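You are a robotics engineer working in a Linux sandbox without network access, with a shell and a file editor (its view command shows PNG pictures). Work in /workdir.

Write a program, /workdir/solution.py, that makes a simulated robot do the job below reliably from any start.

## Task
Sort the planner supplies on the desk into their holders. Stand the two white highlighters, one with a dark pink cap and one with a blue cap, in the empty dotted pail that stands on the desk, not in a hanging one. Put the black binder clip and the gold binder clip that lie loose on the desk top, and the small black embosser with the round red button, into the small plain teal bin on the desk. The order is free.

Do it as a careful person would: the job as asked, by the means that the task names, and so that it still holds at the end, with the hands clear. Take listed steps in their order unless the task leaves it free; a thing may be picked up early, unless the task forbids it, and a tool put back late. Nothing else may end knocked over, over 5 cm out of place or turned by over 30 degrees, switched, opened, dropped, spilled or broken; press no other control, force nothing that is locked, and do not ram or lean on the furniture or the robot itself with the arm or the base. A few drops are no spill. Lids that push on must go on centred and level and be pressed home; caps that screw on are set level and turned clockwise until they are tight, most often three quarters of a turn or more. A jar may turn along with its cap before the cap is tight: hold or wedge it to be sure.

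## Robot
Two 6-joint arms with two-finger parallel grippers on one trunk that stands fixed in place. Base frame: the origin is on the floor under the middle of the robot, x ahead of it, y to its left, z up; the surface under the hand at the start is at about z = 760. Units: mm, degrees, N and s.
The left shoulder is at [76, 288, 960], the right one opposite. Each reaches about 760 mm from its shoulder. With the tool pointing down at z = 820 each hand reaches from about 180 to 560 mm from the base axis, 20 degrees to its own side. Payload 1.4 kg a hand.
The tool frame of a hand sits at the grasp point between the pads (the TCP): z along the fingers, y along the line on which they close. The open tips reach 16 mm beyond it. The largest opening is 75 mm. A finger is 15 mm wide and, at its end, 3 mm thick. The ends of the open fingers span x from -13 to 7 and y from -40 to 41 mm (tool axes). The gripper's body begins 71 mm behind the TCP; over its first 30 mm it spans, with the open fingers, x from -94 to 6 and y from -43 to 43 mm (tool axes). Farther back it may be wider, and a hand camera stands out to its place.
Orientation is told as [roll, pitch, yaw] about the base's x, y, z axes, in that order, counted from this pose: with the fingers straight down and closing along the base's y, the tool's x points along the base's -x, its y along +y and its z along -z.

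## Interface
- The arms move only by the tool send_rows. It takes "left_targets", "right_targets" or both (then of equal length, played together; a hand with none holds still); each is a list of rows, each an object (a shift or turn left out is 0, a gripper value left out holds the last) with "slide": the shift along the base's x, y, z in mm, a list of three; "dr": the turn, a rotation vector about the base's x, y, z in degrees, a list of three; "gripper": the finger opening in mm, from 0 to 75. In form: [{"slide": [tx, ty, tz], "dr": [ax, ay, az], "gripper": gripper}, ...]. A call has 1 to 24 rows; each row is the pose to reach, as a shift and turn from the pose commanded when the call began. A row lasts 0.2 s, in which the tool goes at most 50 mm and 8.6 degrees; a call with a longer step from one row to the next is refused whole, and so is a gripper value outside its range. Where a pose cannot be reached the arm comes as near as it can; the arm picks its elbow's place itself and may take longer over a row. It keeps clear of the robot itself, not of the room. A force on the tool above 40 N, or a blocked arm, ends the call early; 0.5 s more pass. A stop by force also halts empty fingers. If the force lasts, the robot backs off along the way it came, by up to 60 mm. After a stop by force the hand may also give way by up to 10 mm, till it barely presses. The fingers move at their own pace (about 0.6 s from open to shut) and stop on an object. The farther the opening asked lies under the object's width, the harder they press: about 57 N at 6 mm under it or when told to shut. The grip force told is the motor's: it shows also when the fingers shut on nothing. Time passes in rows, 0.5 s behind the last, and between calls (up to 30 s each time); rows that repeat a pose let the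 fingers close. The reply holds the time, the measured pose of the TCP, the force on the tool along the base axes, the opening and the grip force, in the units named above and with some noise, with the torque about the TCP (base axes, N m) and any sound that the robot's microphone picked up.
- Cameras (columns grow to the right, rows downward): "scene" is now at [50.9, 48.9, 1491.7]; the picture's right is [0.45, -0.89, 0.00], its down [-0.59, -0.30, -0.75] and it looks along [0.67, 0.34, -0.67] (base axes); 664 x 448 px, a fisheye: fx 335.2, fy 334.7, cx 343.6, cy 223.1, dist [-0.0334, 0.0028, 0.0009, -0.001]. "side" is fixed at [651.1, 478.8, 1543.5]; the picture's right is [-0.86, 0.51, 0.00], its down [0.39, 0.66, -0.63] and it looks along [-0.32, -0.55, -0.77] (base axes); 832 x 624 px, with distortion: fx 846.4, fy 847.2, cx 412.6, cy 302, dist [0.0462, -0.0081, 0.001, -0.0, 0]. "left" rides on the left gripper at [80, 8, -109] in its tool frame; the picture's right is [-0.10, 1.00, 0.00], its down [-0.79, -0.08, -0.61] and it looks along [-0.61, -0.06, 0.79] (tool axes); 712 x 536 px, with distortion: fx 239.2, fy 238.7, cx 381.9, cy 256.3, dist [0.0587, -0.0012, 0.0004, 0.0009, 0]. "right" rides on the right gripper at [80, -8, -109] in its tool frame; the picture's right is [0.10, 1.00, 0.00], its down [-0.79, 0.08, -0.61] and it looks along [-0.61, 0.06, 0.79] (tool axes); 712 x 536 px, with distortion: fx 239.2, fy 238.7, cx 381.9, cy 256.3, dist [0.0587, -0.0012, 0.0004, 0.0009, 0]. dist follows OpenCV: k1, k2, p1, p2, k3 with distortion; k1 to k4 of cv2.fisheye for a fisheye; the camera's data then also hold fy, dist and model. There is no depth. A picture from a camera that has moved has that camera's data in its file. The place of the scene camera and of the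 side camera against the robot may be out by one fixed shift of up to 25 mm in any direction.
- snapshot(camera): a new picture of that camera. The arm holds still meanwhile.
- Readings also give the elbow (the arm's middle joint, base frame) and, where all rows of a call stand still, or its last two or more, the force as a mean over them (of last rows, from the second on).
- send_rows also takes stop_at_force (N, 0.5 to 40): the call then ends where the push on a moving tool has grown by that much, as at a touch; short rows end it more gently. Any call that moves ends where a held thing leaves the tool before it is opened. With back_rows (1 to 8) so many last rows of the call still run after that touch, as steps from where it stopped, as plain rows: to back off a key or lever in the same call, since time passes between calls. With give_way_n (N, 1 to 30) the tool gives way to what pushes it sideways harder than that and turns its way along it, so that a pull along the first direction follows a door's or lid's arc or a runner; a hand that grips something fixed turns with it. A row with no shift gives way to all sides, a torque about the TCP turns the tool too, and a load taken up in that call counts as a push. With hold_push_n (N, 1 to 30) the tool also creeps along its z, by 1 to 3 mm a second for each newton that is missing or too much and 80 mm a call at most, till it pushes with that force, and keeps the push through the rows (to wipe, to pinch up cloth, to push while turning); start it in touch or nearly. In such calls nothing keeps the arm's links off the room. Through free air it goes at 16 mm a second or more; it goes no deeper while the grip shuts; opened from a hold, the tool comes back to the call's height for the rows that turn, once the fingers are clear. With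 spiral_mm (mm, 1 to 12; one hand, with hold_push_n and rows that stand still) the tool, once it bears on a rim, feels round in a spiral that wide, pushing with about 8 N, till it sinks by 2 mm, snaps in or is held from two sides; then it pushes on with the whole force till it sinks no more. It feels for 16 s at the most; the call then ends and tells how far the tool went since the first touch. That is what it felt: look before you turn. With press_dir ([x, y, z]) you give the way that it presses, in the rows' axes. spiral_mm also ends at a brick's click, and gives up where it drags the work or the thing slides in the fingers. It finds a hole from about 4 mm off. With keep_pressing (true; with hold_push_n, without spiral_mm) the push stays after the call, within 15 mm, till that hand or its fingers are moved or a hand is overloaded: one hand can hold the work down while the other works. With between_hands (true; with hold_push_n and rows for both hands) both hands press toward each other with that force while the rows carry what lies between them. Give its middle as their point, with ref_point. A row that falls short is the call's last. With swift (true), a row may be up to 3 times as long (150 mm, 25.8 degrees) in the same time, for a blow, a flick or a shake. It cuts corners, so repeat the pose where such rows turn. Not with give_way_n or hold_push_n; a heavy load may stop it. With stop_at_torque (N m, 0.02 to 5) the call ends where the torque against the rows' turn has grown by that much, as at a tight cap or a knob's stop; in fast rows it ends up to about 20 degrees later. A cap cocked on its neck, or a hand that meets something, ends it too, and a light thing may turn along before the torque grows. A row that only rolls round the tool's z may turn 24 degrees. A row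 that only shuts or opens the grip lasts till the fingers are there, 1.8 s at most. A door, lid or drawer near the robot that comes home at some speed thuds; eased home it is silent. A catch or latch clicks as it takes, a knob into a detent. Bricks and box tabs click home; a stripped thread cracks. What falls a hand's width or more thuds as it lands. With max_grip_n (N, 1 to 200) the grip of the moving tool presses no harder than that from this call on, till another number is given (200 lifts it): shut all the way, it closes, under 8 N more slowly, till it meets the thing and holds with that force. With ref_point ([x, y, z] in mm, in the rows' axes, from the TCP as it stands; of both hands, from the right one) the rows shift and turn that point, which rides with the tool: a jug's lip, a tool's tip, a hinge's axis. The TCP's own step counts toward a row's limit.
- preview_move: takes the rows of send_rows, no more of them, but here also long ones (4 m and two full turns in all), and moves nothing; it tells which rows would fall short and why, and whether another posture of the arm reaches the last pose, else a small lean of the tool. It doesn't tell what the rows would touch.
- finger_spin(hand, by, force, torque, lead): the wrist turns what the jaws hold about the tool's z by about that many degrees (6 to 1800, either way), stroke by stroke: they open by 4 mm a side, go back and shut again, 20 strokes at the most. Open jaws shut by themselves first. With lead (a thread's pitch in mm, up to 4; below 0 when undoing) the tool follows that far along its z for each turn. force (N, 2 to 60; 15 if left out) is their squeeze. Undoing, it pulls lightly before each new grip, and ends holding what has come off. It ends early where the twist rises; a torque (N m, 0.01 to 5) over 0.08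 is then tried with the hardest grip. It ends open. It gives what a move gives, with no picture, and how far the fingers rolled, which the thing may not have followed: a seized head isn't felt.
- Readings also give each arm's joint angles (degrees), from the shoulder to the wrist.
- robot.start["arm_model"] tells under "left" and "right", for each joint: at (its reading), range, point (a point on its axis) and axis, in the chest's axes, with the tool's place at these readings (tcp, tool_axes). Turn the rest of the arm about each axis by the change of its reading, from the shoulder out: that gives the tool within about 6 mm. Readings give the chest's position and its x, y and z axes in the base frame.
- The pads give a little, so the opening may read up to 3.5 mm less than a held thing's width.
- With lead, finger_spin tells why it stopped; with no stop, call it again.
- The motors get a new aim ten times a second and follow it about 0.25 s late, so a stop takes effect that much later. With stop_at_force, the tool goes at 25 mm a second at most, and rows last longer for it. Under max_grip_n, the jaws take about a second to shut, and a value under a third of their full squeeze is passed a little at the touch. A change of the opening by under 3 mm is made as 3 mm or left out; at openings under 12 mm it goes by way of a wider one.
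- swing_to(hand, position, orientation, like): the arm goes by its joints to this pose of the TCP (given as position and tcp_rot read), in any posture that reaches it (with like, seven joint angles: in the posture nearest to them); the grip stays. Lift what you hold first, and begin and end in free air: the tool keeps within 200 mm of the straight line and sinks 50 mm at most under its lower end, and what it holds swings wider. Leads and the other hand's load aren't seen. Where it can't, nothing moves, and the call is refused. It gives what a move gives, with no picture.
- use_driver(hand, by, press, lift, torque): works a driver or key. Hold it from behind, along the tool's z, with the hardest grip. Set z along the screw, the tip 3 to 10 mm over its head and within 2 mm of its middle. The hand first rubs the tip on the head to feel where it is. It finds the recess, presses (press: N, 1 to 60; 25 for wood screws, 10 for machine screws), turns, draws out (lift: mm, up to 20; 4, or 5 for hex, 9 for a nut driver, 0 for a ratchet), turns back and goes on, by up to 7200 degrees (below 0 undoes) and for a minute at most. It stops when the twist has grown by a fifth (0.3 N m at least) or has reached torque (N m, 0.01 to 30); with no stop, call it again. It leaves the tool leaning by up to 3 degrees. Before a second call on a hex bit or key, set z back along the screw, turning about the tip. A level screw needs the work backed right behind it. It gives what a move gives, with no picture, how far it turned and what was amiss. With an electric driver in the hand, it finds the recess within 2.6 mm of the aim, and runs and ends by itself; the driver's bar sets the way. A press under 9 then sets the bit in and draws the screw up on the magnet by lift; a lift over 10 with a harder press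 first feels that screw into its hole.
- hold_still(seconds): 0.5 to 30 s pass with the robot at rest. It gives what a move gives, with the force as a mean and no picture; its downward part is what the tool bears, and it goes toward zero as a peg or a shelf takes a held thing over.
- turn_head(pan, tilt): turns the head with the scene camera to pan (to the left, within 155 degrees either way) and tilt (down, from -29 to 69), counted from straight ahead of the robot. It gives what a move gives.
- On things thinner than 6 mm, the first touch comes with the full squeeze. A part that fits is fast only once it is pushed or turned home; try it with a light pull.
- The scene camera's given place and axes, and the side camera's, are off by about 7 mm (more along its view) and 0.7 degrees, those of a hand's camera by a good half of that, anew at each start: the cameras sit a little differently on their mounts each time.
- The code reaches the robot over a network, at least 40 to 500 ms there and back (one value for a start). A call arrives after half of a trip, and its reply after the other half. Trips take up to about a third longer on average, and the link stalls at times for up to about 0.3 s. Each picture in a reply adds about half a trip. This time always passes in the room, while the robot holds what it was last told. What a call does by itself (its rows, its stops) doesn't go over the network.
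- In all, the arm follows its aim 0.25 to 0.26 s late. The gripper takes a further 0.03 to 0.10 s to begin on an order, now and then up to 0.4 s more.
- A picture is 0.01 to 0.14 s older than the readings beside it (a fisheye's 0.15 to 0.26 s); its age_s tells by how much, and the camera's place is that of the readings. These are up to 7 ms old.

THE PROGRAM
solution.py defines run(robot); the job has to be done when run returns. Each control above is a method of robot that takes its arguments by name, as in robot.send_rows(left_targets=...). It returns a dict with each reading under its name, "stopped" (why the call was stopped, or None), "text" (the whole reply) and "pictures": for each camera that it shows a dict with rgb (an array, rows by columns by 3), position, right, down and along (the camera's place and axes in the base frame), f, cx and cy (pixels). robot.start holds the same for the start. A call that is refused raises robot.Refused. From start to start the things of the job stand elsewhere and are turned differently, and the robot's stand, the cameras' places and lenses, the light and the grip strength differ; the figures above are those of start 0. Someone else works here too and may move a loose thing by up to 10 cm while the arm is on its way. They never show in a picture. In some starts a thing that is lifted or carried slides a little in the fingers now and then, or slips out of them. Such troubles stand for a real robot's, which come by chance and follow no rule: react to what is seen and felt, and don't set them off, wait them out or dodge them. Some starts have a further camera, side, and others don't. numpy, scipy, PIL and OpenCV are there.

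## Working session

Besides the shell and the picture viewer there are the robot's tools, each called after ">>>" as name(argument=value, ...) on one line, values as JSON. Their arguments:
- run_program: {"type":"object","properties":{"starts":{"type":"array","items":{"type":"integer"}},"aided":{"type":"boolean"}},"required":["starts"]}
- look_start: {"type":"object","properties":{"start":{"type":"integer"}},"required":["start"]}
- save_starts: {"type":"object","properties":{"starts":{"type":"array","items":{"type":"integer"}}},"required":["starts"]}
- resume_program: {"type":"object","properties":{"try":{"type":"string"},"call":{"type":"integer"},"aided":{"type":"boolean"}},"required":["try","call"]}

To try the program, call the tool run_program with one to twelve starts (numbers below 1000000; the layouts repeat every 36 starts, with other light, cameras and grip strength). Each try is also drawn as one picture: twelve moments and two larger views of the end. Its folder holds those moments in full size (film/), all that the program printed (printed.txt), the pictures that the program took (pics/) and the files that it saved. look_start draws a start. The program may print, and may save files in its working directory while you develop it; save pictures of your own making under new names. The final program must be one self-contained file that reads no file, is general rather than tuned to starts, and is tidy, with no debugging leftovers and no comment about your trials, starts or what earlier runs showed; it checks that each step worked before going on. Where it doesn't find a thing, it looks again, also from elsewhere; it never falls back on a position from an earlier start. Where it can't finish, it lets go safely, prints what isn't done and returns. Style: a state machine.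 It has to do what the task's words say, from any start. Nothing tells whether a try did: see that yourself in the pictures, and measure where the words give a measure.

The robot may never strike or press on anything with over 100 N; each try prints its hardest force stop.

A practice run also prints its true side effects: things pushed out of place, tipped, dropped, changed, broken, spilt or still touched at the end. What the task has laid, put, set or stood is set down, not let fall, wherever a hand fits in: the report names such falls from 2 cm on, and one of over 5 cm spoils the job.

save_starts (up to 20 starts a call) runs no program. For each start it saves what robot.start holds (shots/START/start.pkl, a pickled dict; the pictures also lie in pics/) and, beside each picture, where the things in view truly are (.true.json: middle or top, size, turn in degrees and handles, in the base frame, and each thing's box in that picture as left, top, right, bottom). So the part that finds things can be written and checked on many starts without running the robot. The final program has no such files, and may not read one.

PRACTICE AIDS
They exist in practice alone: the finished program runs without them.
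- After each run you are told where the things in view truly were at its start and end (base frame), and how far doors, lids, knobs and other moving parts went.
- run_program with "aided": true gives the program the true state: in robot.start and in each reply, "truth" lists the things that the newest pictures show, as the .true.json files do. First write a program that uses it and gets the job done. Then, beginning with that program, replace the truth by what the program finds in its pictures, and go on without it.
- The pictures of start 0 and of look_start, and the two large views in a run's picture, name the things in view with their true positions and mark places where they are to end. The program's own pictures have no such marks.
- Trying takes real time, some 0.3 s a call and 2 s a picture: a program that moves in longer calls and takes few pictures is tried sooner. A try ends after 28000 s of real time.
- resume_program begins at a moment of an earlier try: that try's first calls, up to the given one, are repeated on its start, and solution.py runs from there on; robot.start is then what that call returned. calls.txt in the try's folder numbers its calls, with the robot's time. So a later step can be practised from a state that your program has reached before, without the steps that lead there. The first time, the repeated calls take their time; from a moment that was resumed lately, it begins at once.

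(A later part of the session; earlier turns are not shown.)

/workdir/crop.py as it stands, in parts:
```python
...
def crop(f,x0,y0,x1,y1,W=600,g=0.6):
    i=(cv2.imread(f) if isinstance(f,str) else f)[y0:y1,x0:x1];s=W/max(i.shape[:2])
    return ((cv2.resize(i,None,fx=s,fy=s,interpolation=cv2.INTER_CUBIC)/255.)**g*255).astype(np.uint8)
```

>>> run_program(starts=[228,229,230,231,232,233,234,235,236,237,238,239], aided=false)

```text
start 228: the program ran to its end; ended at 378 s after 204 calls; force stops 0; side effects: none; picture: runs/028_start228/film.png
truly, at the start (base frame, mm): highlighter middle [276.0, -280.0, 766.0], turned -127.0 degrees; third dotted pail top [375.0, -419.0, 764.0], turned -119.0 degrees; highlighter middle [305.0, -192.0, 766.0], turned -142.0 degrees; flower embosser middle [477.0, -333.0, 770.0], turned -156.0 degrees; mini bin middle [475.0, -96.0, 790.0], turned -5.0 degrees; binder clip middle [328.0, -304.0, 768.0], turned -128.0 degrees; binder clip middle [308.0, -119.0, 768.0], turned 154.0 degrees; dotted pail middle [375.0, -419.0, 845.0], turned -119.0 degrees; page flag box middle [502.0, -523.0, 1102.0], turned -140.0 degrees; page flag box lid middle [502.0, -523.0, 1109.0], turned -140.0 degrees; clip tray middle [530.0, -497.0, 951.0], turned -135.0 degrees; highlighter middle [455.0, -584.0, 941.0], turned -45.0 degrees; label pad middle [520.0, -541.0, 1089.0], turned -133.0 degrees; embosser button middle [474.0, -334.0, 801.0], slid to -0.0 (shut 0.0, open 7.0); note block middle [576.0, -417.0, 949.0], turned -135.0 degrees; note holder middle [575.0, -416.0, 944.0], turned -135.0 degrees
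truly, at the end (base frame, mm): highlighter middle [374.0, -395.0, 829.0], turned -45.0 degrees; third dotted pail top [375.0, -419.0, 764.0], turned -119.0 degrees; highlighter middle [356.0, -432.0, 829.0], turned 63.0 degrees; flower embosser middle [492.0, -93.0, 774.0], turned -93.0 degrees; mini bin middle [475.0, -97.0, 790.0], turned -5.0 degrees; binder clip middle [451.0, -115.0, 772.0], turned -95.0 degrees; binder clip middle [452.0, -86.0, 772.0], turned 87.0 degrees; felt pen middle [32.0, -660.0, 821.0], turned -138.0 degrees; foil press middle [49.0, -684.0, 792.0], turned -135.0 degrees; leather album cover middle [308.0, -749.0, 905.0], turned to 0.0 degrees (shut 0.0, open 175.0); leather album middle [317.0, -737.0, 905.0], turned -135.0 degrees; journal card box lid middle [384.0, -651.0, 972.0], turned -134.0 degrees; striped planner middle [289.0, -775.0, 874.0], turned -135.0 degrees; striped planner middle [244.0, -815.0, 873.0], turned -135.0 degrees; journal card box middle [384.0, -651.0, 963.0], turned -134.0 degrees; first striped planner cover middle [271.0, -796.0, 874.0], turned to 0.0 degrees (shut 0.0, open 175.0)
truly, parts that move: embosser button slides from 0 (shut) to 7 (open) mm: -0 at the start, -0 to -0 on the way, -0 at the end; first striped planner cover turns from 0 (shut) to 175 (open) degrees: 0 at the start, 0 to 0 on the way, 0 at the end; leather album cover turns from 0 (shut) to 175 (open) degrees: 0 at the start, 0 to 0 on the way, 0 at the end; hutch drawer slides from 0 (shut) to 164 (open) mm: 0 at the start, 0 to 0 on the way, 0 at the end
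carry: stopped in row 4 (right hand): the held thing left the tool; the commanded pose is now the measured one
recover: the embosser has slipped out of the fingers
Done: the gold clip is in the bin.
Done: the black clip is in the bin.
Done: the embosser is in the bin.
Done: the blue highlighter is in the pail.
Done: the pink highlighter is in the pail.

start 229: the program ran to its end; ended at 327 s after 182 calls; force stops 0; side effects: none; picture: runs/028_start229/film.png
truly, at the start (base frame, mm): highlighter middle [514.0, -158.0, 766.0], turned 80.0 degrees; highlighter middle [424.0, -65.0, 766.0], turned -113.0 degrees; flower embosser middle [619.0, -35.0, 770.0], turned -48.0 degrees; mini bin middle [573.0, 129.0, 790.0], turned 78.0 degrees; binder clip middle [491.0, -12.0, 768.0], turned -166.0 degrees; binder clip middle [436.0, 89.0, 768.0], turned 26.0 degrees; embosser button middle [621.0, -38.0, 801.0], slid to -0.0 (shut 0.0, open 7.0); dotted pail middle [642.0, -181.0, 845.0], turned 121.0 degrees; washi tape roll middle [550.0, 280.0, 767.0], turned -90.0 degrees
truly, at the end (base frame, mm): highlighter middle [637.0, -213.0, 831.0], turned -76.0 degrees; third dotted pail top [642.0, -181.0, 764.0], turned 121.0 degrees; highlighter middle [614.0, -189.0, 831.0], turned 20.0 degrees; flower embosser middle [582.0, 143.0, 774.0], turned -13.0 degrees; mini bin middle [574.0, 129.0, 790.0], turned 78.0 degrees; binder clip middle [554.0, 107.0, 779.0], turned -105.0 degrees; binder clip middle [585.0, 106.0, 772.0], turned 75.0 degrees; paint brush middle [485.0, 560.0, 764.0], turned -87.0 degrees
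truly, parts that move: embosser button slides from 0 (shut) to 7 (open) mm: -0 at the start, -0 to -0 on the way, -0 at the end; hutch drawer slides from 0 (shut) to 164 (open) mm: 0 at the start, 0 to 0 on the way, 0 at the end; foil press power button slides from 0 (shut) to 2 (open) mm: -0 at the start, -0 to -0 on the way, -0 at the end; foil press reverse button slides from 0 (shut) to 2 (open) mm: -0 at the start, -0 to -0 on the way, -0 at the end; foil press heat dial turns from 0 (shut) to 100 (open) degrees: 0 at the start, 0 to 0 on the way, 0 at the end
Done: the gold clip is in the bin.
Done: the black clip is in the bin.
Done: the embosser is in the bin.
Done: the blue highlighter is in the pail.
Done: the pink highlighter is in the pail.

start 230: the program ran to its end; ended at 368 s after 210 calls; force stops 0; side effects: none; picture: runs/028_start230/film.png
truly, at the start (base frame, mm): highlighter middle [367.0, 22.0, 766.0], turned -120.0 degrees; highlighter middle [345.0, -179.0, 766.0], turned 68.0 degrees; flower embosser middle [623.0, 76.0, 770.0], turned -90.0 degrees; mini bin middle [335.0, 221.0, 790.0], turned 145.0 degrees; binder clip middle [455.0, 176.0, 768.0], turned -177.0 degrees; binder clip middle [488.0, 61.0, 768.0], turned -11.0 degrees; dotted pail middle [515.0, -53.0, 845.0], turned 156.0 degrees; washi tape roll middle [450.0, 330.0, 767.0], turned -90.0 degrees; artificial succulent middle [595.0, 147.0, 827.0], turned -90.0 degrees; embosser button middle [623.0, 73.0, 801.0], slid to -0.0 (shut 0.0, open 7.0); memo pad middle [710.0, 145.0, 1014.0], turned -88.0 degrees; note block middle [702.0, 62.0, 949.0], turned -90.0 degrees; note holder middle [701.0, 62.0, 944.0], turned -90.0 degrees;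 page flag box middle [725.0, -65.0, 1102.0], turned -95.0 degrees; highlighter middle [735.0, -141.0, 941.0], turned 0.0 degrees; page flag box lid middle [725.0, -65.0, 1109.0], turned -95.0 degrees
truly, at the end (base frame, mm): highlighter middle [537.0, -34.0, 830.0], turned 72.0 degrees; highlighter middle [511.0, -82.0, 831.0], turned -90.0 degrees; flower embosser middle [348.0, 213.0, 783.0], turned 57.0 degrees; mini bin middle [332.0, 219.0, 790.0], turned 147.0 degrees; binder clip middle [304.0, 220.0, 779.0], turned -49.0 degrees; binder clip middle [323.0, 244.0, 772.0], turned 36.0 degrees; paint brush middle [385.0, 610.0, 764.0], turned -87.0 degrees; foil press power button middle [472.0, -677.0, 818.0], slid to -0.0 (shut 0.0, open 2.0); foil press reverse button middle [472.0, -727.0, 818.0], slid to -0.0 (shut 0.0, open 2.0); rubber stamp middle [440.0, 810.0, 792.0], turned -90.0 degrees; felt pen middle [489.0, -494.0, 821.0], turned -93.0 degrees
truly, parts that move: embosser button slides from 0 (shut) to 7 (open) mm: -0 at the start, -0 to 1.8 on the way, -0 at the end; foil press power button slides from 0 (shut) to 2 (open) mm: -0 at the start, -0 to -0 on the way, -0 at the end; foil press reverse button slides from 0 (shut) to 2 (open) mm: -0 at the start, -0 to -0 on the way, -0 at the end; foil press heat dial turns from 0 (shut) to 100 (open) degrees: 0 at the start, 0 to 0 on the way, 0 at the end; second striped planner cover turns from 0 (shut) to 175 (open) degrees: 0 at the start, 0 to 0 on the way, 0 at the end; hutch drawer slides from 0 (shut) to 164 (open) mm: 0 at the start, 0 to 0 on the way, 0 at the end
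Done: the gold clip is in the bin.
Done: the black clip is in the bin.
Done: the embosser is in the bin.
Done: the blue highlighter is in the pail.
Done: the pink highlighter is in the pail.

start 231: the program ran to its end; ended at 322 s after 182 calls; force stops 0; side effects: none; picture: runs/028_start231/film.png
truly, at the start (base frame, mm): highlighter middle [386.0, -171.0, 766.0], turned 95.0 degrees; third dotted pail top [494.0, -197.0, 764.0], turned 106.0 degrees; highlighter middle [323.0, -126.0, 766.0], turned 83.0 degrees; flower embosser middle [609.0, -45.0, 770.0], turned -150.0 degrees; mini bin middle [370.0, 179.0, 790.0], turned 102.0 degrees; binder clip middle [396.0, 69.0, 768.0], turned 24.0 degrees; binder clip middle [303.0, -8.0, 768.0], turned -161.0 degrees; dotted pail middle [494.0, -197.0, 845.0], turned 106.0 degrees; washi tape roll middle [450.0, 280.0, 767.0], turned -90.0 degrees; artificial succulent middle [595.0, 97.0, 827.0], turned -90.0 degrees; embosser button middle [606.0, -47.0, 801.0], slid to -0.0 (shut 0.0, open 7.0)
truly, at the end (base frame, mm): highlighter middle [471.0, -193.0, 829.0], turned -154.0 degrees; third dotted pail top [494.0, -197.0, 764.0], turned 106.0 degrees; highlighter middle [475.0, -207.0, 829.0], turned 21.0 degrees; flower embosser middle [378.0, 174.0, 784.0], turned -76.0 degrees; mini bin middle [370.0, 182.0, 790.0], turned 102.0 degrees; binder clip middle [350.0, 202.0, 772.0], turned 112.0 degrees; binder clip middle [385.0, 211.0, 772.0], turned -168.0 degrees; paint brush middle [385.0, 560.0, 764.0], turned -87.0 degrees; foil press power button middle [472.0, -727.0, 818.0], slid to -0.0 (shut 0.0, open 2.0); felt pen middle [489.0, -544.0, 821.0], turned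 -93.0 degrees; foil press reverse button middle [472.0, -777.0, 818.0], slid to -0.0 (shut 0.0, open 2.0); rubber stamp middle [440.0, 760.0, 792.0], turned -90.0 degrees
truly, parts that move: embosser button slides from 0 (shut) to 7 (open) mm: -0 at the start, -0 to -0 on the way, -0 at the end; foil press power button slides from 0 (shut) to 2 (open) mm: -0 at the start, -0 to -0 on the way, -0 at the end; foil press reverse button slides from 0 (shut) to 2 (open) mm: -0 at the start, -0 to -0 on the way, -0 at the end; leather album cover turns from 0 (shut) to 175 (open) degrees: 0 at the start, 0 to 0 on the way, 0 at the end; hutch drawer slides from 0 (shut) to 164 (open) mm: 0 at the start, 0 to 0 on the way, 0 at the end
Done: the gold clip is in the bin.
Done: the black clip is in the bin.
Done: the embosser is in the bin.
Done: the blue highlighter is in the pail.
Done: the pink highlighter is in the pail.

start 232: the program ran to its end; ended at 319 s after 173 calls; force stops 0; side effects: none; picture: runs/028_start232/film.png
truly, at the start (base frame, mm): highlighter middle [481.0, 58.0, 766.0], turned -103.0 degrees; third dotted pail top [553.0, -124.0, 764.0], turned 123.0 degrees; highlighter middle [397.0, -150.0, 766.0], turned -72.0 degrees; flower embosser middle [623.0, 19.0, 770.0], turned -95.0 degrees; mini bin middle [473.0, 223.0, 790.0], turned 60.0 degrees; binder clip middle [389.0, -15.0, 768.0], turned -8.0 degrees; binder clip middle [371.0, 86.0, 768.0], turned 103.0 degrees; washi tape roll middle [500.0, 330.0, 767.0], turned -90.0 degrees; dotted pail middle [553.0, -124.0, 845.0], turned 123.0 degrees; artificial succulent middle [645.0, 147.0, 827.0], turned -90.0 degrees; embosser button middle [622.0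, 16.0, 801.0], slid to -0.0 (shut 0.0, open 7.0)
truly, at the end (base frame, mm): highlighter middle [544.0, -116.0, 829.0], turned 116.0 degrees; third dotted pail top [553.0, -124.0, 764.0], turned 123.0 degrees; highlighter middle [528.0, -126.0, 829.0], turned 37.0 degrees; flower embosser middle [479.0, 244.0, 774.0], turned -30.0 degrees; mini bin middle [476.0, 227.0, 790.0], turned 60.0 degrees; binder clip middle [450.0, 209.0, 772.0], turned 60.0 degrees; binder clip middle [479.0, 196.0, 772.0], turned 59.0 degrees; paint brush middle [435.0, 610.0, 764.0], turned -87.0 degrees
truly, parts that move: embosser button slides from 0 (shut) to 7 (open) mm: -0 at the start, -0 to -0 on the way, -0 at the end; hutch drawer slides from 0 (shut) to 164 (open) mm: 0 at the start, 0 to 0 on the way, 0 at the end; foil press heat dial turns from 0 (shut) to 100 (open) degrees: 0 at the start, 0 to 0 on the way, 0 at the end; first striped planner cover turns from 0 (shut) to 175 (open) degrees: 0 at the start, 0 to 0 on the way, 0 at the end
Done: the gold clip is in the bin.
Done: the black clip is in the bin.
Done: the embosser is in the bin.
Done: the blue highlighter is in the pail.
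Done: the pink highlighter is in the pail.

start 233: the program ran to its end; ended at 357 s after 196 calls; force stops 0; side effects: none; picture: runs/028_start233/film.png
truly, at the start (base frame, mm): highlighter middle [446.0, -185.0, 766.0], turned -29.0 degrees; highlighter middle [437.0, -28.0, 766.0], turned 99.0 degrees; flower embosser middle [649.0, 54.0, 770.0], turned 66.0 degrees; mini bin middle [547.0, 233.0, 790.0], turned -95.0 degrees; binder clip middle [561.0, 65.0, 768.0], turned -150.0 degrees; binder clip middle [433.0, 195.0, 768.0], turned -63.0 degrees; felt pen middle [589.0, -494.0, 821.0], turned -93.0 degrees; washi tape roll middle [550.0, 330.0, 767.0], turned -90.0 degrees; foil press middle [618.0, -499.0, 792.0], turned -90.0 degrees; foil press power button middle [572.0, -677.0, 818.0], slid to -0.0 (shut 0.0, open 2.0); embosser button middle [651.0, 57.0, 801.0], slid to -0.0 (shut 0.0, open 7.0); artificial succulent middle [695.0, 147.0, 827.0], turned -90.0 degrees
truly, at the end (base frame, mm): highlighter middle [632.0, -83.0, 830.0], turned -55.0 degrees; third dotted pail top [657.0, -92.0, 764.0], turned -153.0 degrees; highlighter middle [650.0, -78.0, 826.0], turned -40.0 degrees; flower embosser middle [550.0, 242.0, 783.0], turned 83.0 degrees; mini bin middle [552.0, 232.0, 790.0], turned -96.0 degrees; binder clip middle [564.0, 203.0, 772.0], turned -97.0 degrees; binder clip middle [533.0, 208.0, 772.0], turned -97.0 degrees; paint brush middle [485.0, 610.0, 764.0], turned -87.0 degrees
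truly, parts that move: foil press power button slides from 0 (shut) to 2 (open) mm: -0 at the start, -0 to -0 on the way, -0 at the end; embosser button slides from 0 (shut) to 7 (open) mm: -0 at the start, -0 to 0.2 on the way, -0 at the end; hutch drawer slides from 0 (shut) to 164 (open) mm: 0 at the start, 0 to 0 on the way, 0 at the end; stapler arm turns from 0 (shut) to 9 (open) degrees: -0 at the start, -0 to -0 on the way, -0 at the end; foil press reverse button slides from 0 (shut) to 2 (open) mm: -0 at the start, -0 to -0 on the way, -0 at the end; foil press heat dial turns from 0 (shut) to 100 (open) degrees: 0 at the start, 0 to 0 on the way, 0 at the end
lift: stopped in row 7 (left hand): the held thing left the tool; the commanded pose is now the measured one
recover: the embosser has slipped out of the fingers
Done: the gold clip is in the bin.
Done: the black clip is in the bin.
Done: the embosser is in the bin.
Done: the blue highlighter is in the pail.
Done: the pink highlighter is in the pail.

start 234: the program ran to its end; ended at 371 s after 191 calls; force stops 0; side effects: none; picture: runs/028_start234/film.png
truly, at the start (base frame, mm): highlighter middle [529.0, -106.0, 766.0], turned 90.0 degrees; highlighter middle [399.0, -105.0, 766.0], turned -64.0 degrees; flower embosser middle [642.0, 10.0, 770.0], turned 44.0 degrees; mini bin middle [367.0, 189.0, 790.0], turned 10.0 degrees; binder clip middle [542.0, 109.0, 768.0], turned -107.0 degrees; binder clip middle [437.0, 105.0, 768.0], turned 6.0 degrees; felt pen middle [539.0, -494.0, 821.0], turned -93.0 degrees; washi tape roll middle [500.0, 330.0, 767.0], turned -90.0 degrees; foil press middle [568.0, -499.0, 792.0], turned -90.0 degrees; foil press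 power button middle [522.0, -677.0, 818.0], slid to -0.0 (shut 0.0, open 2.0); artificial succulent middle [645.0, 147.0, 827.0], turned -90.0 degrees; foil press reverse button middle [522.0, -727.0, 818.0], slid to -0.0 (shut 0.0, open 2.0); embosser button middle [645.0, 12.0, 801.0], slid to -0.0 (shut 0.0, open 7.0)
truly, at the end (base frame, mm): highlighter middle [593.0, -120.0, 830.0], turned 142.0 degrees; highlighter middle [590.0, -107.0, 829.0], turned -18.0 degrees; flower embosser middle [381.0, 190.0, 774.0], turned 100.0 degrees; mini bin middle [365.0, 192.0, 790.0], turned 9.0 degrees; binder clip middle [342.0, 205.0, 776.0], turned -22.0 degrees; binder clip middle [345.0, 172.0, 772.0], turned 16.0 degrees; paint brush middle [435.0, 610.0, 764.0], turned -87.0 degrees; foil press power button middle [522.0, -677.0, 818.0], slid to -0.0 (shut 0.0, open 2.0)
truly, parts that move: foil press power button slides from 0 (shut) to 2 (open) mm: -0 at the start, -0 to -0 on the way, -0 at the end; foil press reverse button slides from 0 (shut) to 2 (open) mm: -0 at the start, -0 to -0 on the way, -0 at the end; embosser button slides from 0 (shut) to 7 (open) mm: -0 at the start, -0 to -0 on the way, -0 at the end; foil press heat dial turns from 0 (shut) to 100 (open) degrees: 0 at the start, 0 to 0 on the way, 0 at the end; second striped planner cover turns from 0 (shut) to 175 (open) degrees: 0 at the start, 0 to 0 on the way, 0 at the end; hutch drawer slides from 0 (shut) to 164 (open) mm: 0 at the start, 0 to 0 on the way, 0 at the end; first striped planner cover turns from 0 (shut) to 175 (open) degrees: 0 at the start, 0 to 0 on the way, 0 at the end
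Done: the gold clip is in the bin.
Done: the black clip is in the bin.
Done: the embosser is in the bin.
Done: the blue highlighter is in the pail.
Done: the pink highlighter is in the pail.

start 235: the program ran to its end; ended at 417 s after 207 calls; force stops 0; side effects: none; picture: runs/028_start235/film.png
truly, at the start (base frame, mm): highlighter middle [431.0, -74.0, 766.0], turned 84.0 degrees; third dotted pail top [532.0, -48.0, 764.0], turned -64.0 degrees; highlighter middle [330.0, -169.0, 766.0], turned -71.0 degrees; flower embosser middle [616.0, 62.0, 770.0], turned 13.0 degrees; mini bin middle [340.0, 220.0, 790.0], turned -73.0 degrees; binder clip middle [536.0, 64.0, 768.0], turned 29.0 degrees; binder clip middle [400.0, 102.0, 768.0], turned -66.0 degrees; felt pen middle [489.0, -494.0, 821.0], turned -93.0 degrees; foil press middle [518.0, -499.0, 792.0], turned -90.0 degrees; washi tape roll middle [450.0, 330.0, 767.0], turned -90.0 degrees; artificial succulent middle [595.0, 147.0, 827.0], turned -90.0 degrees; foil press power button middle [472.0, -677.0, 818.0], slid to -0.0 (shut 0.0, open 2.0); dotted pail middle [532.0, -48.0, 845.0], turned -64.0 degrees; embosser button middle [620.0, 62.0, 801.0], slid to -0.0 (shut 0.0, open 7.0); foil press reverse button middle [472.0, -727.0, 818.0], slid to -0.0 (shut 0.0, open 2.0); memo pad middle [710.0, 145.0, 1014.0], turned -88.0 degrees
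truly, at the end (base frame, mm): highlighter middle [521.0, -59.0, 826.0], turned -159.0 degrees; highlighter middle [508.0, -51.0, 829.0], turned 12.0 degrees; flower embosser middle [334.0, 235.0, 774.0], turned -161.0 degrees; mini bin middle [340.0, 219.0, 790.0], turned -73.0 degrees; binder clip middle [334.0, 189.0, 788.0], turned 116.0 degrees; binder clip middle [338.0, 199.0, 772.0], turned 108.0 degrees; paint brush middle [385.0, 610.0, 764.0], turned -87.0 degrees; foil press power button middle [472.0, -677.0, 818.0], slid to -0.0 (shut 0.0, open 2.0); foil press reverse button middle [472.0, -727.0, 818.0], slid to -0.0 (shut 0.0, open 2.0); felt pen middle [489.0, -494.0, 821.0], turned -93.0 degrees
truly, parts that move: foil press power button slides from 0 (shut) to 2 (open) mm: -0 at the start, -0 to -0 on the way, -0 at the end; embosser button slides from 0 (shut) to 7 (open) mm: -0 at the start, -0 to -0 on the way, -0 at the end; foil press reverse button slides from 0 (shut) to 2 (open) mm: -0 at the start, -0 to -0 on the way, -0 at the end; foil press heat dial turns from 0 (shut) to 100 (open) degrees: 0 at the start, 0 to 0 on the way, 0 at the end; second striped planner cover turns from 0 (shut) to 175 (open) degrees: 0 at the start, 0 to 0 on the way, 0 at the end; first striped planner cover turns from 0 (shut) to 175 (open) degrees: 0 at the start, 0 to 0 on the way, 0 at the end; hutch drawer slides from 0 (shut) to 164 (open) mm: 0 at the start, 0 to 0 on the way, 0 at the end
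Done: the gold clip is in the bin.
Done: the black clip is in the bin.
Done: the embosser is in the bin.
Done: the blue highlighter is in the pail.
Done: the pink highlighter is in the pail.

start 236: the program ran to its end; ended at 491 s after 231 calls; force stops 0; side effects: none; picture: runs/028_start236/film.png
truly, at the start (base frame, mm): highlighter middle [530.0, -197.0, 766.0], turned -26.0 degrees; third dotted pail top [541.0, -63.0, 764.0], turned 2.0 degrees; highlighter middle [301.0, -76.0, 766.0], turned 95.0 degrees; flower embosser middle [623.0, 26.0, 770.0], turned -90.0 degrees; mini bin middle [356.0, 146.0, 790.0], turned -128.0 degrees; binder clip middle [386.0, -2.0, 768.0], turned -129.0 degrees; binder clip middle [453.0, 66.0, 768.0], turned 152.0 degrees; felt pen middle [489.0, -544.0, 821.0], turned -93.0 degrees; washi tape roll middle [450.0, 280.0, 767.0], turned -90.0 degrees; foil press middle [518.0, -549.0, 792.0], turned -90.0 degrees; artificial succulent middle [595.0, 97.0, 827.0], turned -90.0 degrees; dotted pail middle [541.0, -63.0, 845.0], turned 2.0 degrees; foil press power button middle [472.0, -727.0, 818.0], slid to -0.0 (shut 0.0, open 2.0); embosser button middle [623.0, 23.0, 801.0], slid to -0.0 (shut 0.0, open 7.0); memo pad middle [710.0, 95.0, 1014.0], turned -88.0 degrees; chipboard divider middle [515.0, 396.0, 761.0], turned -92.0 degrees
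truly, at the end (base frame, mm): highlighter middle [538.0, -105.0, 830.0], turned -164.0 degrees; third dotted pail top [513.0, -93.0, 764.0], turned 2.0 degrees; highlighter middle [508.0, -101.0, 824.0], turned 50.0 degrees; flower embosser middle [359.0, 154.0, 784.0], turned -37.0 degrees; mini bin middle [355.0, 145.0, 790.0], turned -129.0 degrees; binder clip middle [352.0, 117.0, 772.0], turned -51.0 degrees; binder clip middle [328.0, 140.0, 772.0], turned 50.0 degrees; paint brush middle [385.0, 560.0, 764.0], turned -87.0 degrees; foil press power button middle [472.0, -727.0, 818.0], slid to -0.0 (shut 0.0, open 2.0); felt pen middle [489.0, -544.0, 821.0], turned -93.0 degrees; foil press reverse button middle [472.0, -777.0, 818.0], slid to -0.0 (shut 0.0, open 2.0); rubber stamp middle [440.0, 760.0, 792.0], turned -90.0 degrees
truly, parts that move: foil press power button slides from 0 (shut) to 2 (open) mm: -0 at the start, -0 to -0 on the way, -0 at the end; embosser button slides from 0 (shut) to 7 (open) mm: -0 at the start, -0 to -0 on the way, -0 at the end; foil press reverse button slides from 0 (shut) to 2 (open) mm: -0 at the start, -0 to -0 on the way, -0 at the end; leather album cover turns from 0 (shut) to 175 (open) degrees: 0 at the start, 0 to 0 on the way, 0 at the end; foil press heat dial turns from 0 (shut) to 100 (open) degrees: 0 at the start, 0 to 0 on the way, 0 at the end; hutch drawer slides from 0 (shut) to 164 (open) mm: 0 at the start, 0 to 0 on the way, 0 at the end
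Done: the gold clip is in the bin.
Done: the black clip is in the bin.
Done: the embosser is in the bin.
Done: the blue highlighter is in the pail.
Done: the pink highlighter is in the pail.

start 237: the program ran to its end; ended at 361 s after 182 calls; force stops 0; side effects: none; picture: runs/028_start237/film.png
truly, at the start (base frame, mm): highlighter middle [443.0, 16.0, 766.0], turned 87.0 degrees; highlighter middle [392.0, -129.0, 766.0], turned 51.0 degrees; flower embosser middle [664.0, 99.0, 770.0], turned 105.0 degrees; mini bin middle [497.0, 222.0, 790.0], turned 59.0 degrees; binder clip middle [387.0, 19.0, 768.0], turned -61.0 degrees; binder clip middle [519.0, 94.0, 768.0], turned 134.0 degrees; dotted pail middle [533.0, -4.0, 845.0], turned 98.0 degrees; washi tape roll middle [500.0, 380.0, 767.0], turned -90.0 degrees; artificial succulent middle [645.0, 197.0, 827.0], turned -90.0 degrees; embosser button middle [663.0, 102.0, 801.0], slid to -0.0 (shut 0.0, open 7.0)
truly, at the end (base frame, mm): highlighter middle [559.0, 4.0, 830.0], turned -164.0 degrees; third dotted pail top [533.0, -4.0, 764.0], turned 98.0 degrees; highlighter middle [508.0, 10.0, 831.0], turned -24.0 degrees; flower embosser middle [487.0, 213.0, 774.0], turned 147.0 degrees; mini bin middle [496.0, 223.0, 790.0], turned 57.0 degrees; binder clip middle [497.0, 252.0, 772.0], turned 53.0 degrees; binder clip middle [525.0, 237.0, 772.0], turned 54.0 degrees; paint brush middle [435.0, 660.0, 764.0], turned -87.0 degrees; foil press power button middle [522.0, -627.0, 818.0], slid to -0.0 (shut 0.0, open 2.0); foil press reverse button middle [522.0, -677.0, 818.0], slid to -0.0 (shut 0.0, open 2.0)
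truly, parts that move: embosser button slides from 0 (shut) to 7 (open) mm: -0 at the start, -0 to -0 on the way, -0 at the end; foil press power button slides from 0 (shut) to 2 (open) mm: -0 at the start, -0 to -0 on the way, -0 at the end; foil press reverse button slides from 0 (shut) to 2 (open) mm: -0 at the start, -0 to -0 on the way, -0 at the end; foil press heat dial turns from 0 (shut) to 100 (open) degrees: 0 at the start, 0 to 0 on the way, 0 at the end; coral planner cover turns from 0 (shut) to 175 (open) degrees: 0 at the start, 0 to 0 on the way, 0 at the end; hutch drawer slides from 0 (shut) to 164 (open) mm: 0 at the start, 0 to 0 on the way, 0 at the end
Done: the gold clip is in the bin.
Done: the black clip is in the bin.
Done: the embosser is in the bin.
Done: the blue highlighter is in the pail.
Done: the pink highlighter is in the pail.

start 238: the program ran to its end; ended at 418 s after 203 calls; force stops 0; side effects: none; picture: runs/028_start238/film.png
truly, at the start (base frame, mm): highlighter middle [531.0, -85.0, 766.0], turned 89.0 degrees; third dotted pail top [683.0, -55.0, 764.0], turned 180.0 degrees; highlighter middle [487.0, -119.0, 766.0], turned -87.0 degrees; flower embosser middle [710.0, 52.0, 770.0], turned 49.0 degrees; mini bin middle [474.0, 231.0, 790.0], turned 177.0 degrees; binder clip middle [396.0, 61.0, 768.0], turned -68.0 degrees; binder clip middle [458.0, 31.0, 768.0], turned 23.0 degrees; felt pen middle [589.0, -494.0, 821.0], turned -93.0 degrees; foil press middle [618.0, -499.0, 792.0], turned -90.0 degrees; foil press power button middle [572.0, -677.0, 818.0], slid to -0.0 (shut 0.0, open 2.0); washi tape roll middle [550.0, 330.0, 767.0], turned -90.0 degrees
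truly, at the end (base frame, mm): highlighter middle [706.0, -43.0, 830.0], turned 168.0 degrees; third dotted pail top [683.0, -55.0, 764.0], turned 180.0 degrees; highlighter middle [694.0, -80.0, 830.0], turned 75.0 degrees; flower embosser middle [461.0, 223.0, 783.0], turned -6.0 degrees; mini bin middle [472.0, 231.0, 790.0], turned 176.0 degrees; binder clip middle [501.0, 247.0, 772.0], turned 178.0 degrees; binder clip middle [499.0, 212.0, 772.0], turned 177.0 degrees; paint brush middle [485.0, 610.0, 764.0], turned -87.0 degrees
truly, parts that move: foil press power button slides from 0 (shut) to 2 (open) mm: -0 at the start, -0 to -0 on the way, -0 at the end; embosser button slides from 0 (shut) to 7 (open) mm: -0 at the start, -0 to -0 on the way, -0 at the end; foil press reverse button slides from 0 (shut) to 2 (open) mm: -0 at the start, -0 to -0 on the way, -0 at the end; foil press heat dial turns from 0 (shut) to 100 (open) degrees: 0 at the start, 0 to 0 on the way, 0 at the end; hutch drawer slides from 0 (shut) to 164 (open) mm: 0 at the start, 0 to 0 on the way, 0 at the end; second striped planner cover turns from 0 (shut) to 175 (open) degrees: 0 at the start, 0 to 0 on the way, 0 at the end
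Done: the gold clip is in the bin.
Done: the black clip is in the bin.
Done: the embosser is in the bin.
Done: the blue highlighter is in the pail.
Done: the pink highlighter is in the pail.

start 239: the program ran to its end; ended at 408 s after 178 calls; force stops 0; side effects: none; picture: runs/028_start239/film.png
truly, at the start (base frame, mm): highlighter middle [372.0, -39.0, 766.0], turned 89.0 degrees; highlighter middle [410.0, -203.0, 766.0], turned -3.0 degrees; flower embosser middle [649.0, 60.0, 770.0], turned -7.0 degrees; mini bin middle [418.0, 201.0, 790.0], turned -65.0 degrees; binder clip middle [576.0, -46.0, 768.0], turned -96.0 degrees; binder clip middle [469.0, 56.0, 768.0], turned -143.0 degrees; dotted pail middle [475.0, -95.0, 845.0], turned -35.0 degrees; washi tape roll middle [500.0, 330.0, 767.0], turned -90.0 degrees; artificial succulent middle [645.0, 147.0, 827.0], turned -90.0 degrees
truly, at the end (base frame, mm): highlighter middle [466.0, -121.0, 830.0], turned -87.0 degrees; third dotted pail top [475.0, -95.0, 764.0], turned -35.0 degrees; highlighter middle [487.0, -73.0, 829.0], turned -83.0 degrees; flower embosser middle [432.0, 197.0, 799.0], turned 22.0 degrees; mini bin middle [421.0, 204.0, 790.0], turned -65.0 degrees; binder clip middle [426.0, 195.0, 776.0], turned -132.0 degrees; binder clip middle [424.0, 229.0, 772.0], turned -78.0 degrees; paint brush middle [435.0, 610.0, 764.0], turned -87.0 degrees; foil press power button middle [522.0, -677.0, 818.0], slid to -0.0 (shut 0.0, open 2.0)
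truly, parts that move: foil press power button slides from 0 (shut) to 2 (open) mm: -0 at the start, -0 to -0 on the way, -0 at the end; embosser button slides from 0 (shut) to 7 (open) mm: -0 at the start, -0 to -0 on the way, -0 at the end; hutch drawer slides from 0 (shut) to 164 (open) mm: 0 at the start, 0 to 0 on the way, 0 at the end; foil press heat dial turns from 0 (shut) to 100 (open) degrees: 0 at the start, 0 to 0 on the way, 0 at the end; first striped planner cover turns from 0 (shut) to 175 (open) degrees: 0 at the start, 0 to 0 on the way, 0 at the end
Done: the gold clip is in the bin.
Done: the black clip is in the bin.
Done: the embosser is in the bin.
Done: the blue highlighter is in the pail.
Done: the pink highlighter is in the pail.
```

```bash
cd /workdir; ls runs/028_start239/pics | grep png | tr '\n' ' '; echo; ls runs/028_start228/pics | grep png | tr '\n' ' '; echo; grep -n -i -B3 -A3 "left the tool" runs/028_start228/calls.txt | cut -c1-220
```

```text
000_left.png 000_right.png 000_scene.png 000_side.png 005_scene.png 008_left.png 010_left.png 013_left.png 015_left.png 019_right.png 022_right.png 025_right.png 027_right.png 031_scene.png 034_left.png 037_left.png 043_left.png 048_left.png 050_left.png 054_left.png 059_left.png 064_left.png 067_scene.png 071_left.png 076_left.png 079_left.png 083_left.png 085_left.png 088_left.png 092_left.png 098_left.png 103_left.png 105_scene.png 109_right.png 114_right.png 118_right.png 121_right.png 124_right.png 126_right.png 127_scene.png 130_right.png 131_scene.png 135_right.png 140_right.png 142_right.png 145_scene.png 149_left.png 152_left.png 155_left.png 159_left.png 161_left.png 164_left.png 170_left.png 176_left.png 178_scene.png 181_right.png 185_right.png 190_right.png 193_right.png 195_right.png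 198_right.png 203_right.png 207_right.png 210_scene.png 
000_left.png 000_right.png 000_scene.png 000_side.png 005_scene.png 008_scene.png 012_left.png 014_left.png 017_left.png 019_left.png 025_right.png 027_right.png 030_right.png 033_right.png 036_scene.png 039_right.png 043_right.png 047_right.png 051_right.png 054_right.png 057_right.png 063_right.png 071_right.png 074_scene.png 077_right.png 081_right.png 085_right.png 088_right.png 091_right.png 095_right.png 099_right.png 103_right.png 106_scene.png 108_right.png 113_right.png 116_right.png 117_scene.png 120_right.png 125_scene.png 127_right.png 132_right.png 138_right.png 142_right.png 144_right.png 147_right.png 153_right.png 157_right.png 160_right.png 163_scene.png 166_left.png 170_left.png 174_left.png 177_left.png 180_left.png 182_left.png 183_scene.png 186_left.png 187_scene.png 190_left.png 194_left.png 198_scene.png 201_left.png 206_left.png 210_left.png 213_left.png 215_left.png 218_left.png 219_scene.png 222_left.png 223_scene.png 228_left.png 234_left.png 238_scene.png 
```

```bash
cd /workdir && cat rv.py; head -5 runs/028_start228/calls.txt | cut -c1-200
```

```text
"""rv.py RUN pic... : overlays (magenta before, yellow after)"""
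import sys,glob,pickle,os
from dev import *
class Run:
    def __init__(s,name,m):
        s.dir=sorted(glob.glob(f'/workdir/runs/{name}*'))[-1] if not os.path.isdir(f'/workdir/runs/{name}') else f'/workdir/runs/{name}';s.m=m
        s.start,s.calls,s.snaps=pickle.load(open(s.dir+'/dev.pkl','rb'))
        fs=sorted(f for f in glob.glob(s.dir+'/pics/*') if not f.endswith('json') and not os.path.basename(f).startswith('000'))
        ks=[k for k,c in enumerate(s.calls) if c[0]=='snapshot'];s.files=dict(zip(ks,fs))
        s.by={x['k']+1:x for x in s.snaps}
    def world(s,n,when='before'):
        m=s.m;M,W=setup(m,s.start);st=s.by[n][when]
        for x,e,c in zip(W.models,st['errors'],st['colours']):
            x.errors=e.copy()
            if c is not None: W.desk_colours[x]=c
        W.covariance=st['cov'].copy();W.desk=st['desk']
        for t,(pl,P,h,v) in zip(W.things,st['things']): t.place,t.pose,t.held,t.turn_votes=m.Place[pl],P.copy(),h,v.copy()
        return M,W
    def view(s,n,when='before'):
        M,W=s.world(n,when);c=s.calls[n-1];cam=c[1]['camera']
        d=dict(c[2]['pictures'][cam]);d['rgb']=cv2.imread(s.files[n-1])[...,::-1].copy()
        return M,W,W.open_view(s.m.Picture(d,M[cam]),s.by[n]['bodies'])
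    def truth(s,n): return s.calls[n-1][2].get('truth',[])
if __name__=='__main__':
    m=load();R=Run(sys.argv[1],m);L=[];sc=float(os.environ.get('S',1));crop=eval(os.environ.get('C','None'))
    for n in map(int,sys.argv[2:]):
        _,W0=R.world(n);M,W,v=R.view(n,'after')
        for w in(W0,W):
            for t in w.things:
                if t.place==m.Place.HAND and v.picture.model is not M['scene']: t.pose=v.picture.frames()[0]@t.held
        ex=[(t.shape,t.pose) for t in W0.things if t.place==m.Place.HAND]
        if os.environ.get('RAW'): W.things=[];ex=[]
        im=draw(m,W,v,sc,ex,mask=not os.environ.get('RAW'))
        if crop: im=im[int(crop[1]*sc):int(crop[3]*sc),int(crop[0]*sc):int(crop[2]*sc)].copy()
        cv2.putText(im,str(n),(4,18),0,.6,(0,255,0),2);L.append(im)
    tile(L,int(os.environ.get('N',2)),'/workdir/v/a.png')
1 4.1 s send_rows
2 8.2 s send_rows
3 9.9 s turn_head
4 10.0 s snapshot
5 16.9 s turn_head
```

```bash
cd /workdir && python3 - <<'E'
import cv2,numpy as np
def im(p): 
    a=cv2.imread(p); a=cv2.resize(a,(640,480)); a=(255*(a/255.)**0.7).astype(np.uint8); cv2.putText(a,p.split('start')[1],(4,18),0,.55,(0,255,0),2); return a
L=[im('runs/028_start239/pics/'+n+'.png') for n in ('170_left','176_left')]+[im('runs/028_start228/pics/'+n+'.png') for n in ('120_right','125_scene')]
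cv2.imwrite('v/end_check.png',np.vstack([np.hstack(L[:2]),np.hstack(L[2:])]))
E
```

```text
(no output)
```

View /workdir/v/end_check.png

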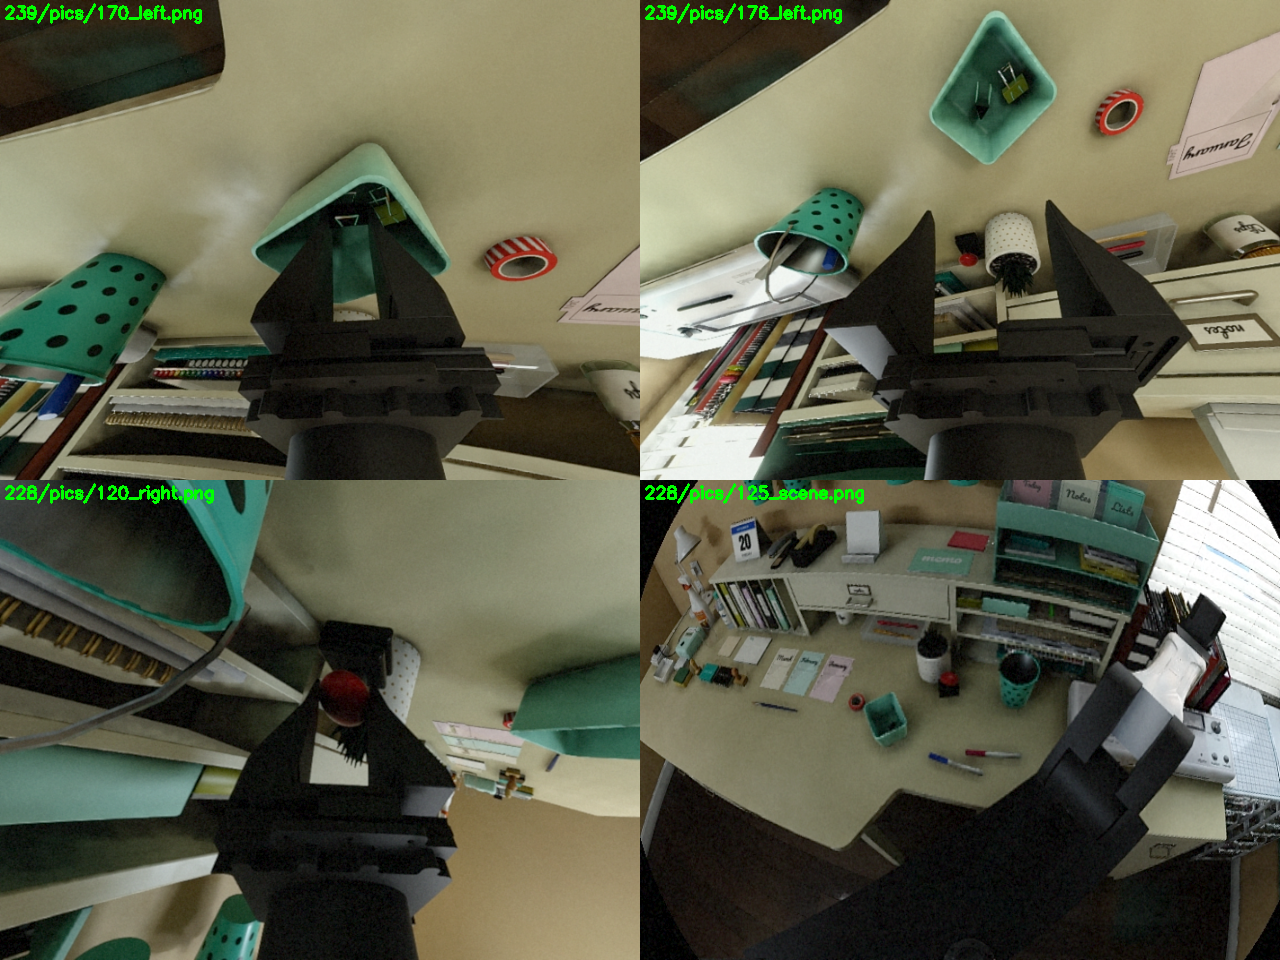

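```bash
cd /workdir && python3 - <<'E'
import cv2,numpy as np
def im(p,crop=None): 
    a=cv2.imread(p)
    if crop: a=a[crop[1]:crop[3],crop[0]:crop[2]]
    a=cv2.resize(a,(640,480),interpolation=cv2.INTER_CUBIC); a=(255*(a/255.)**0.7).astype(np.uint8); cv2.putText(a,p.split('start')[1],(4,18),0,.55,(0,255,0),2); return a
d='runs/028_start239/pics/'
L=[im(d+n+'.png') for n in ('198_right','203_right','207_right')]+[im(d+'210_scene.png',(170,120,410,300))]
cv2.imwrite('v/end_check2.png',np.vstack([np.hstack(L[:2]),np.hstack(L[2:])]))
E
```

```text
(no output)
```

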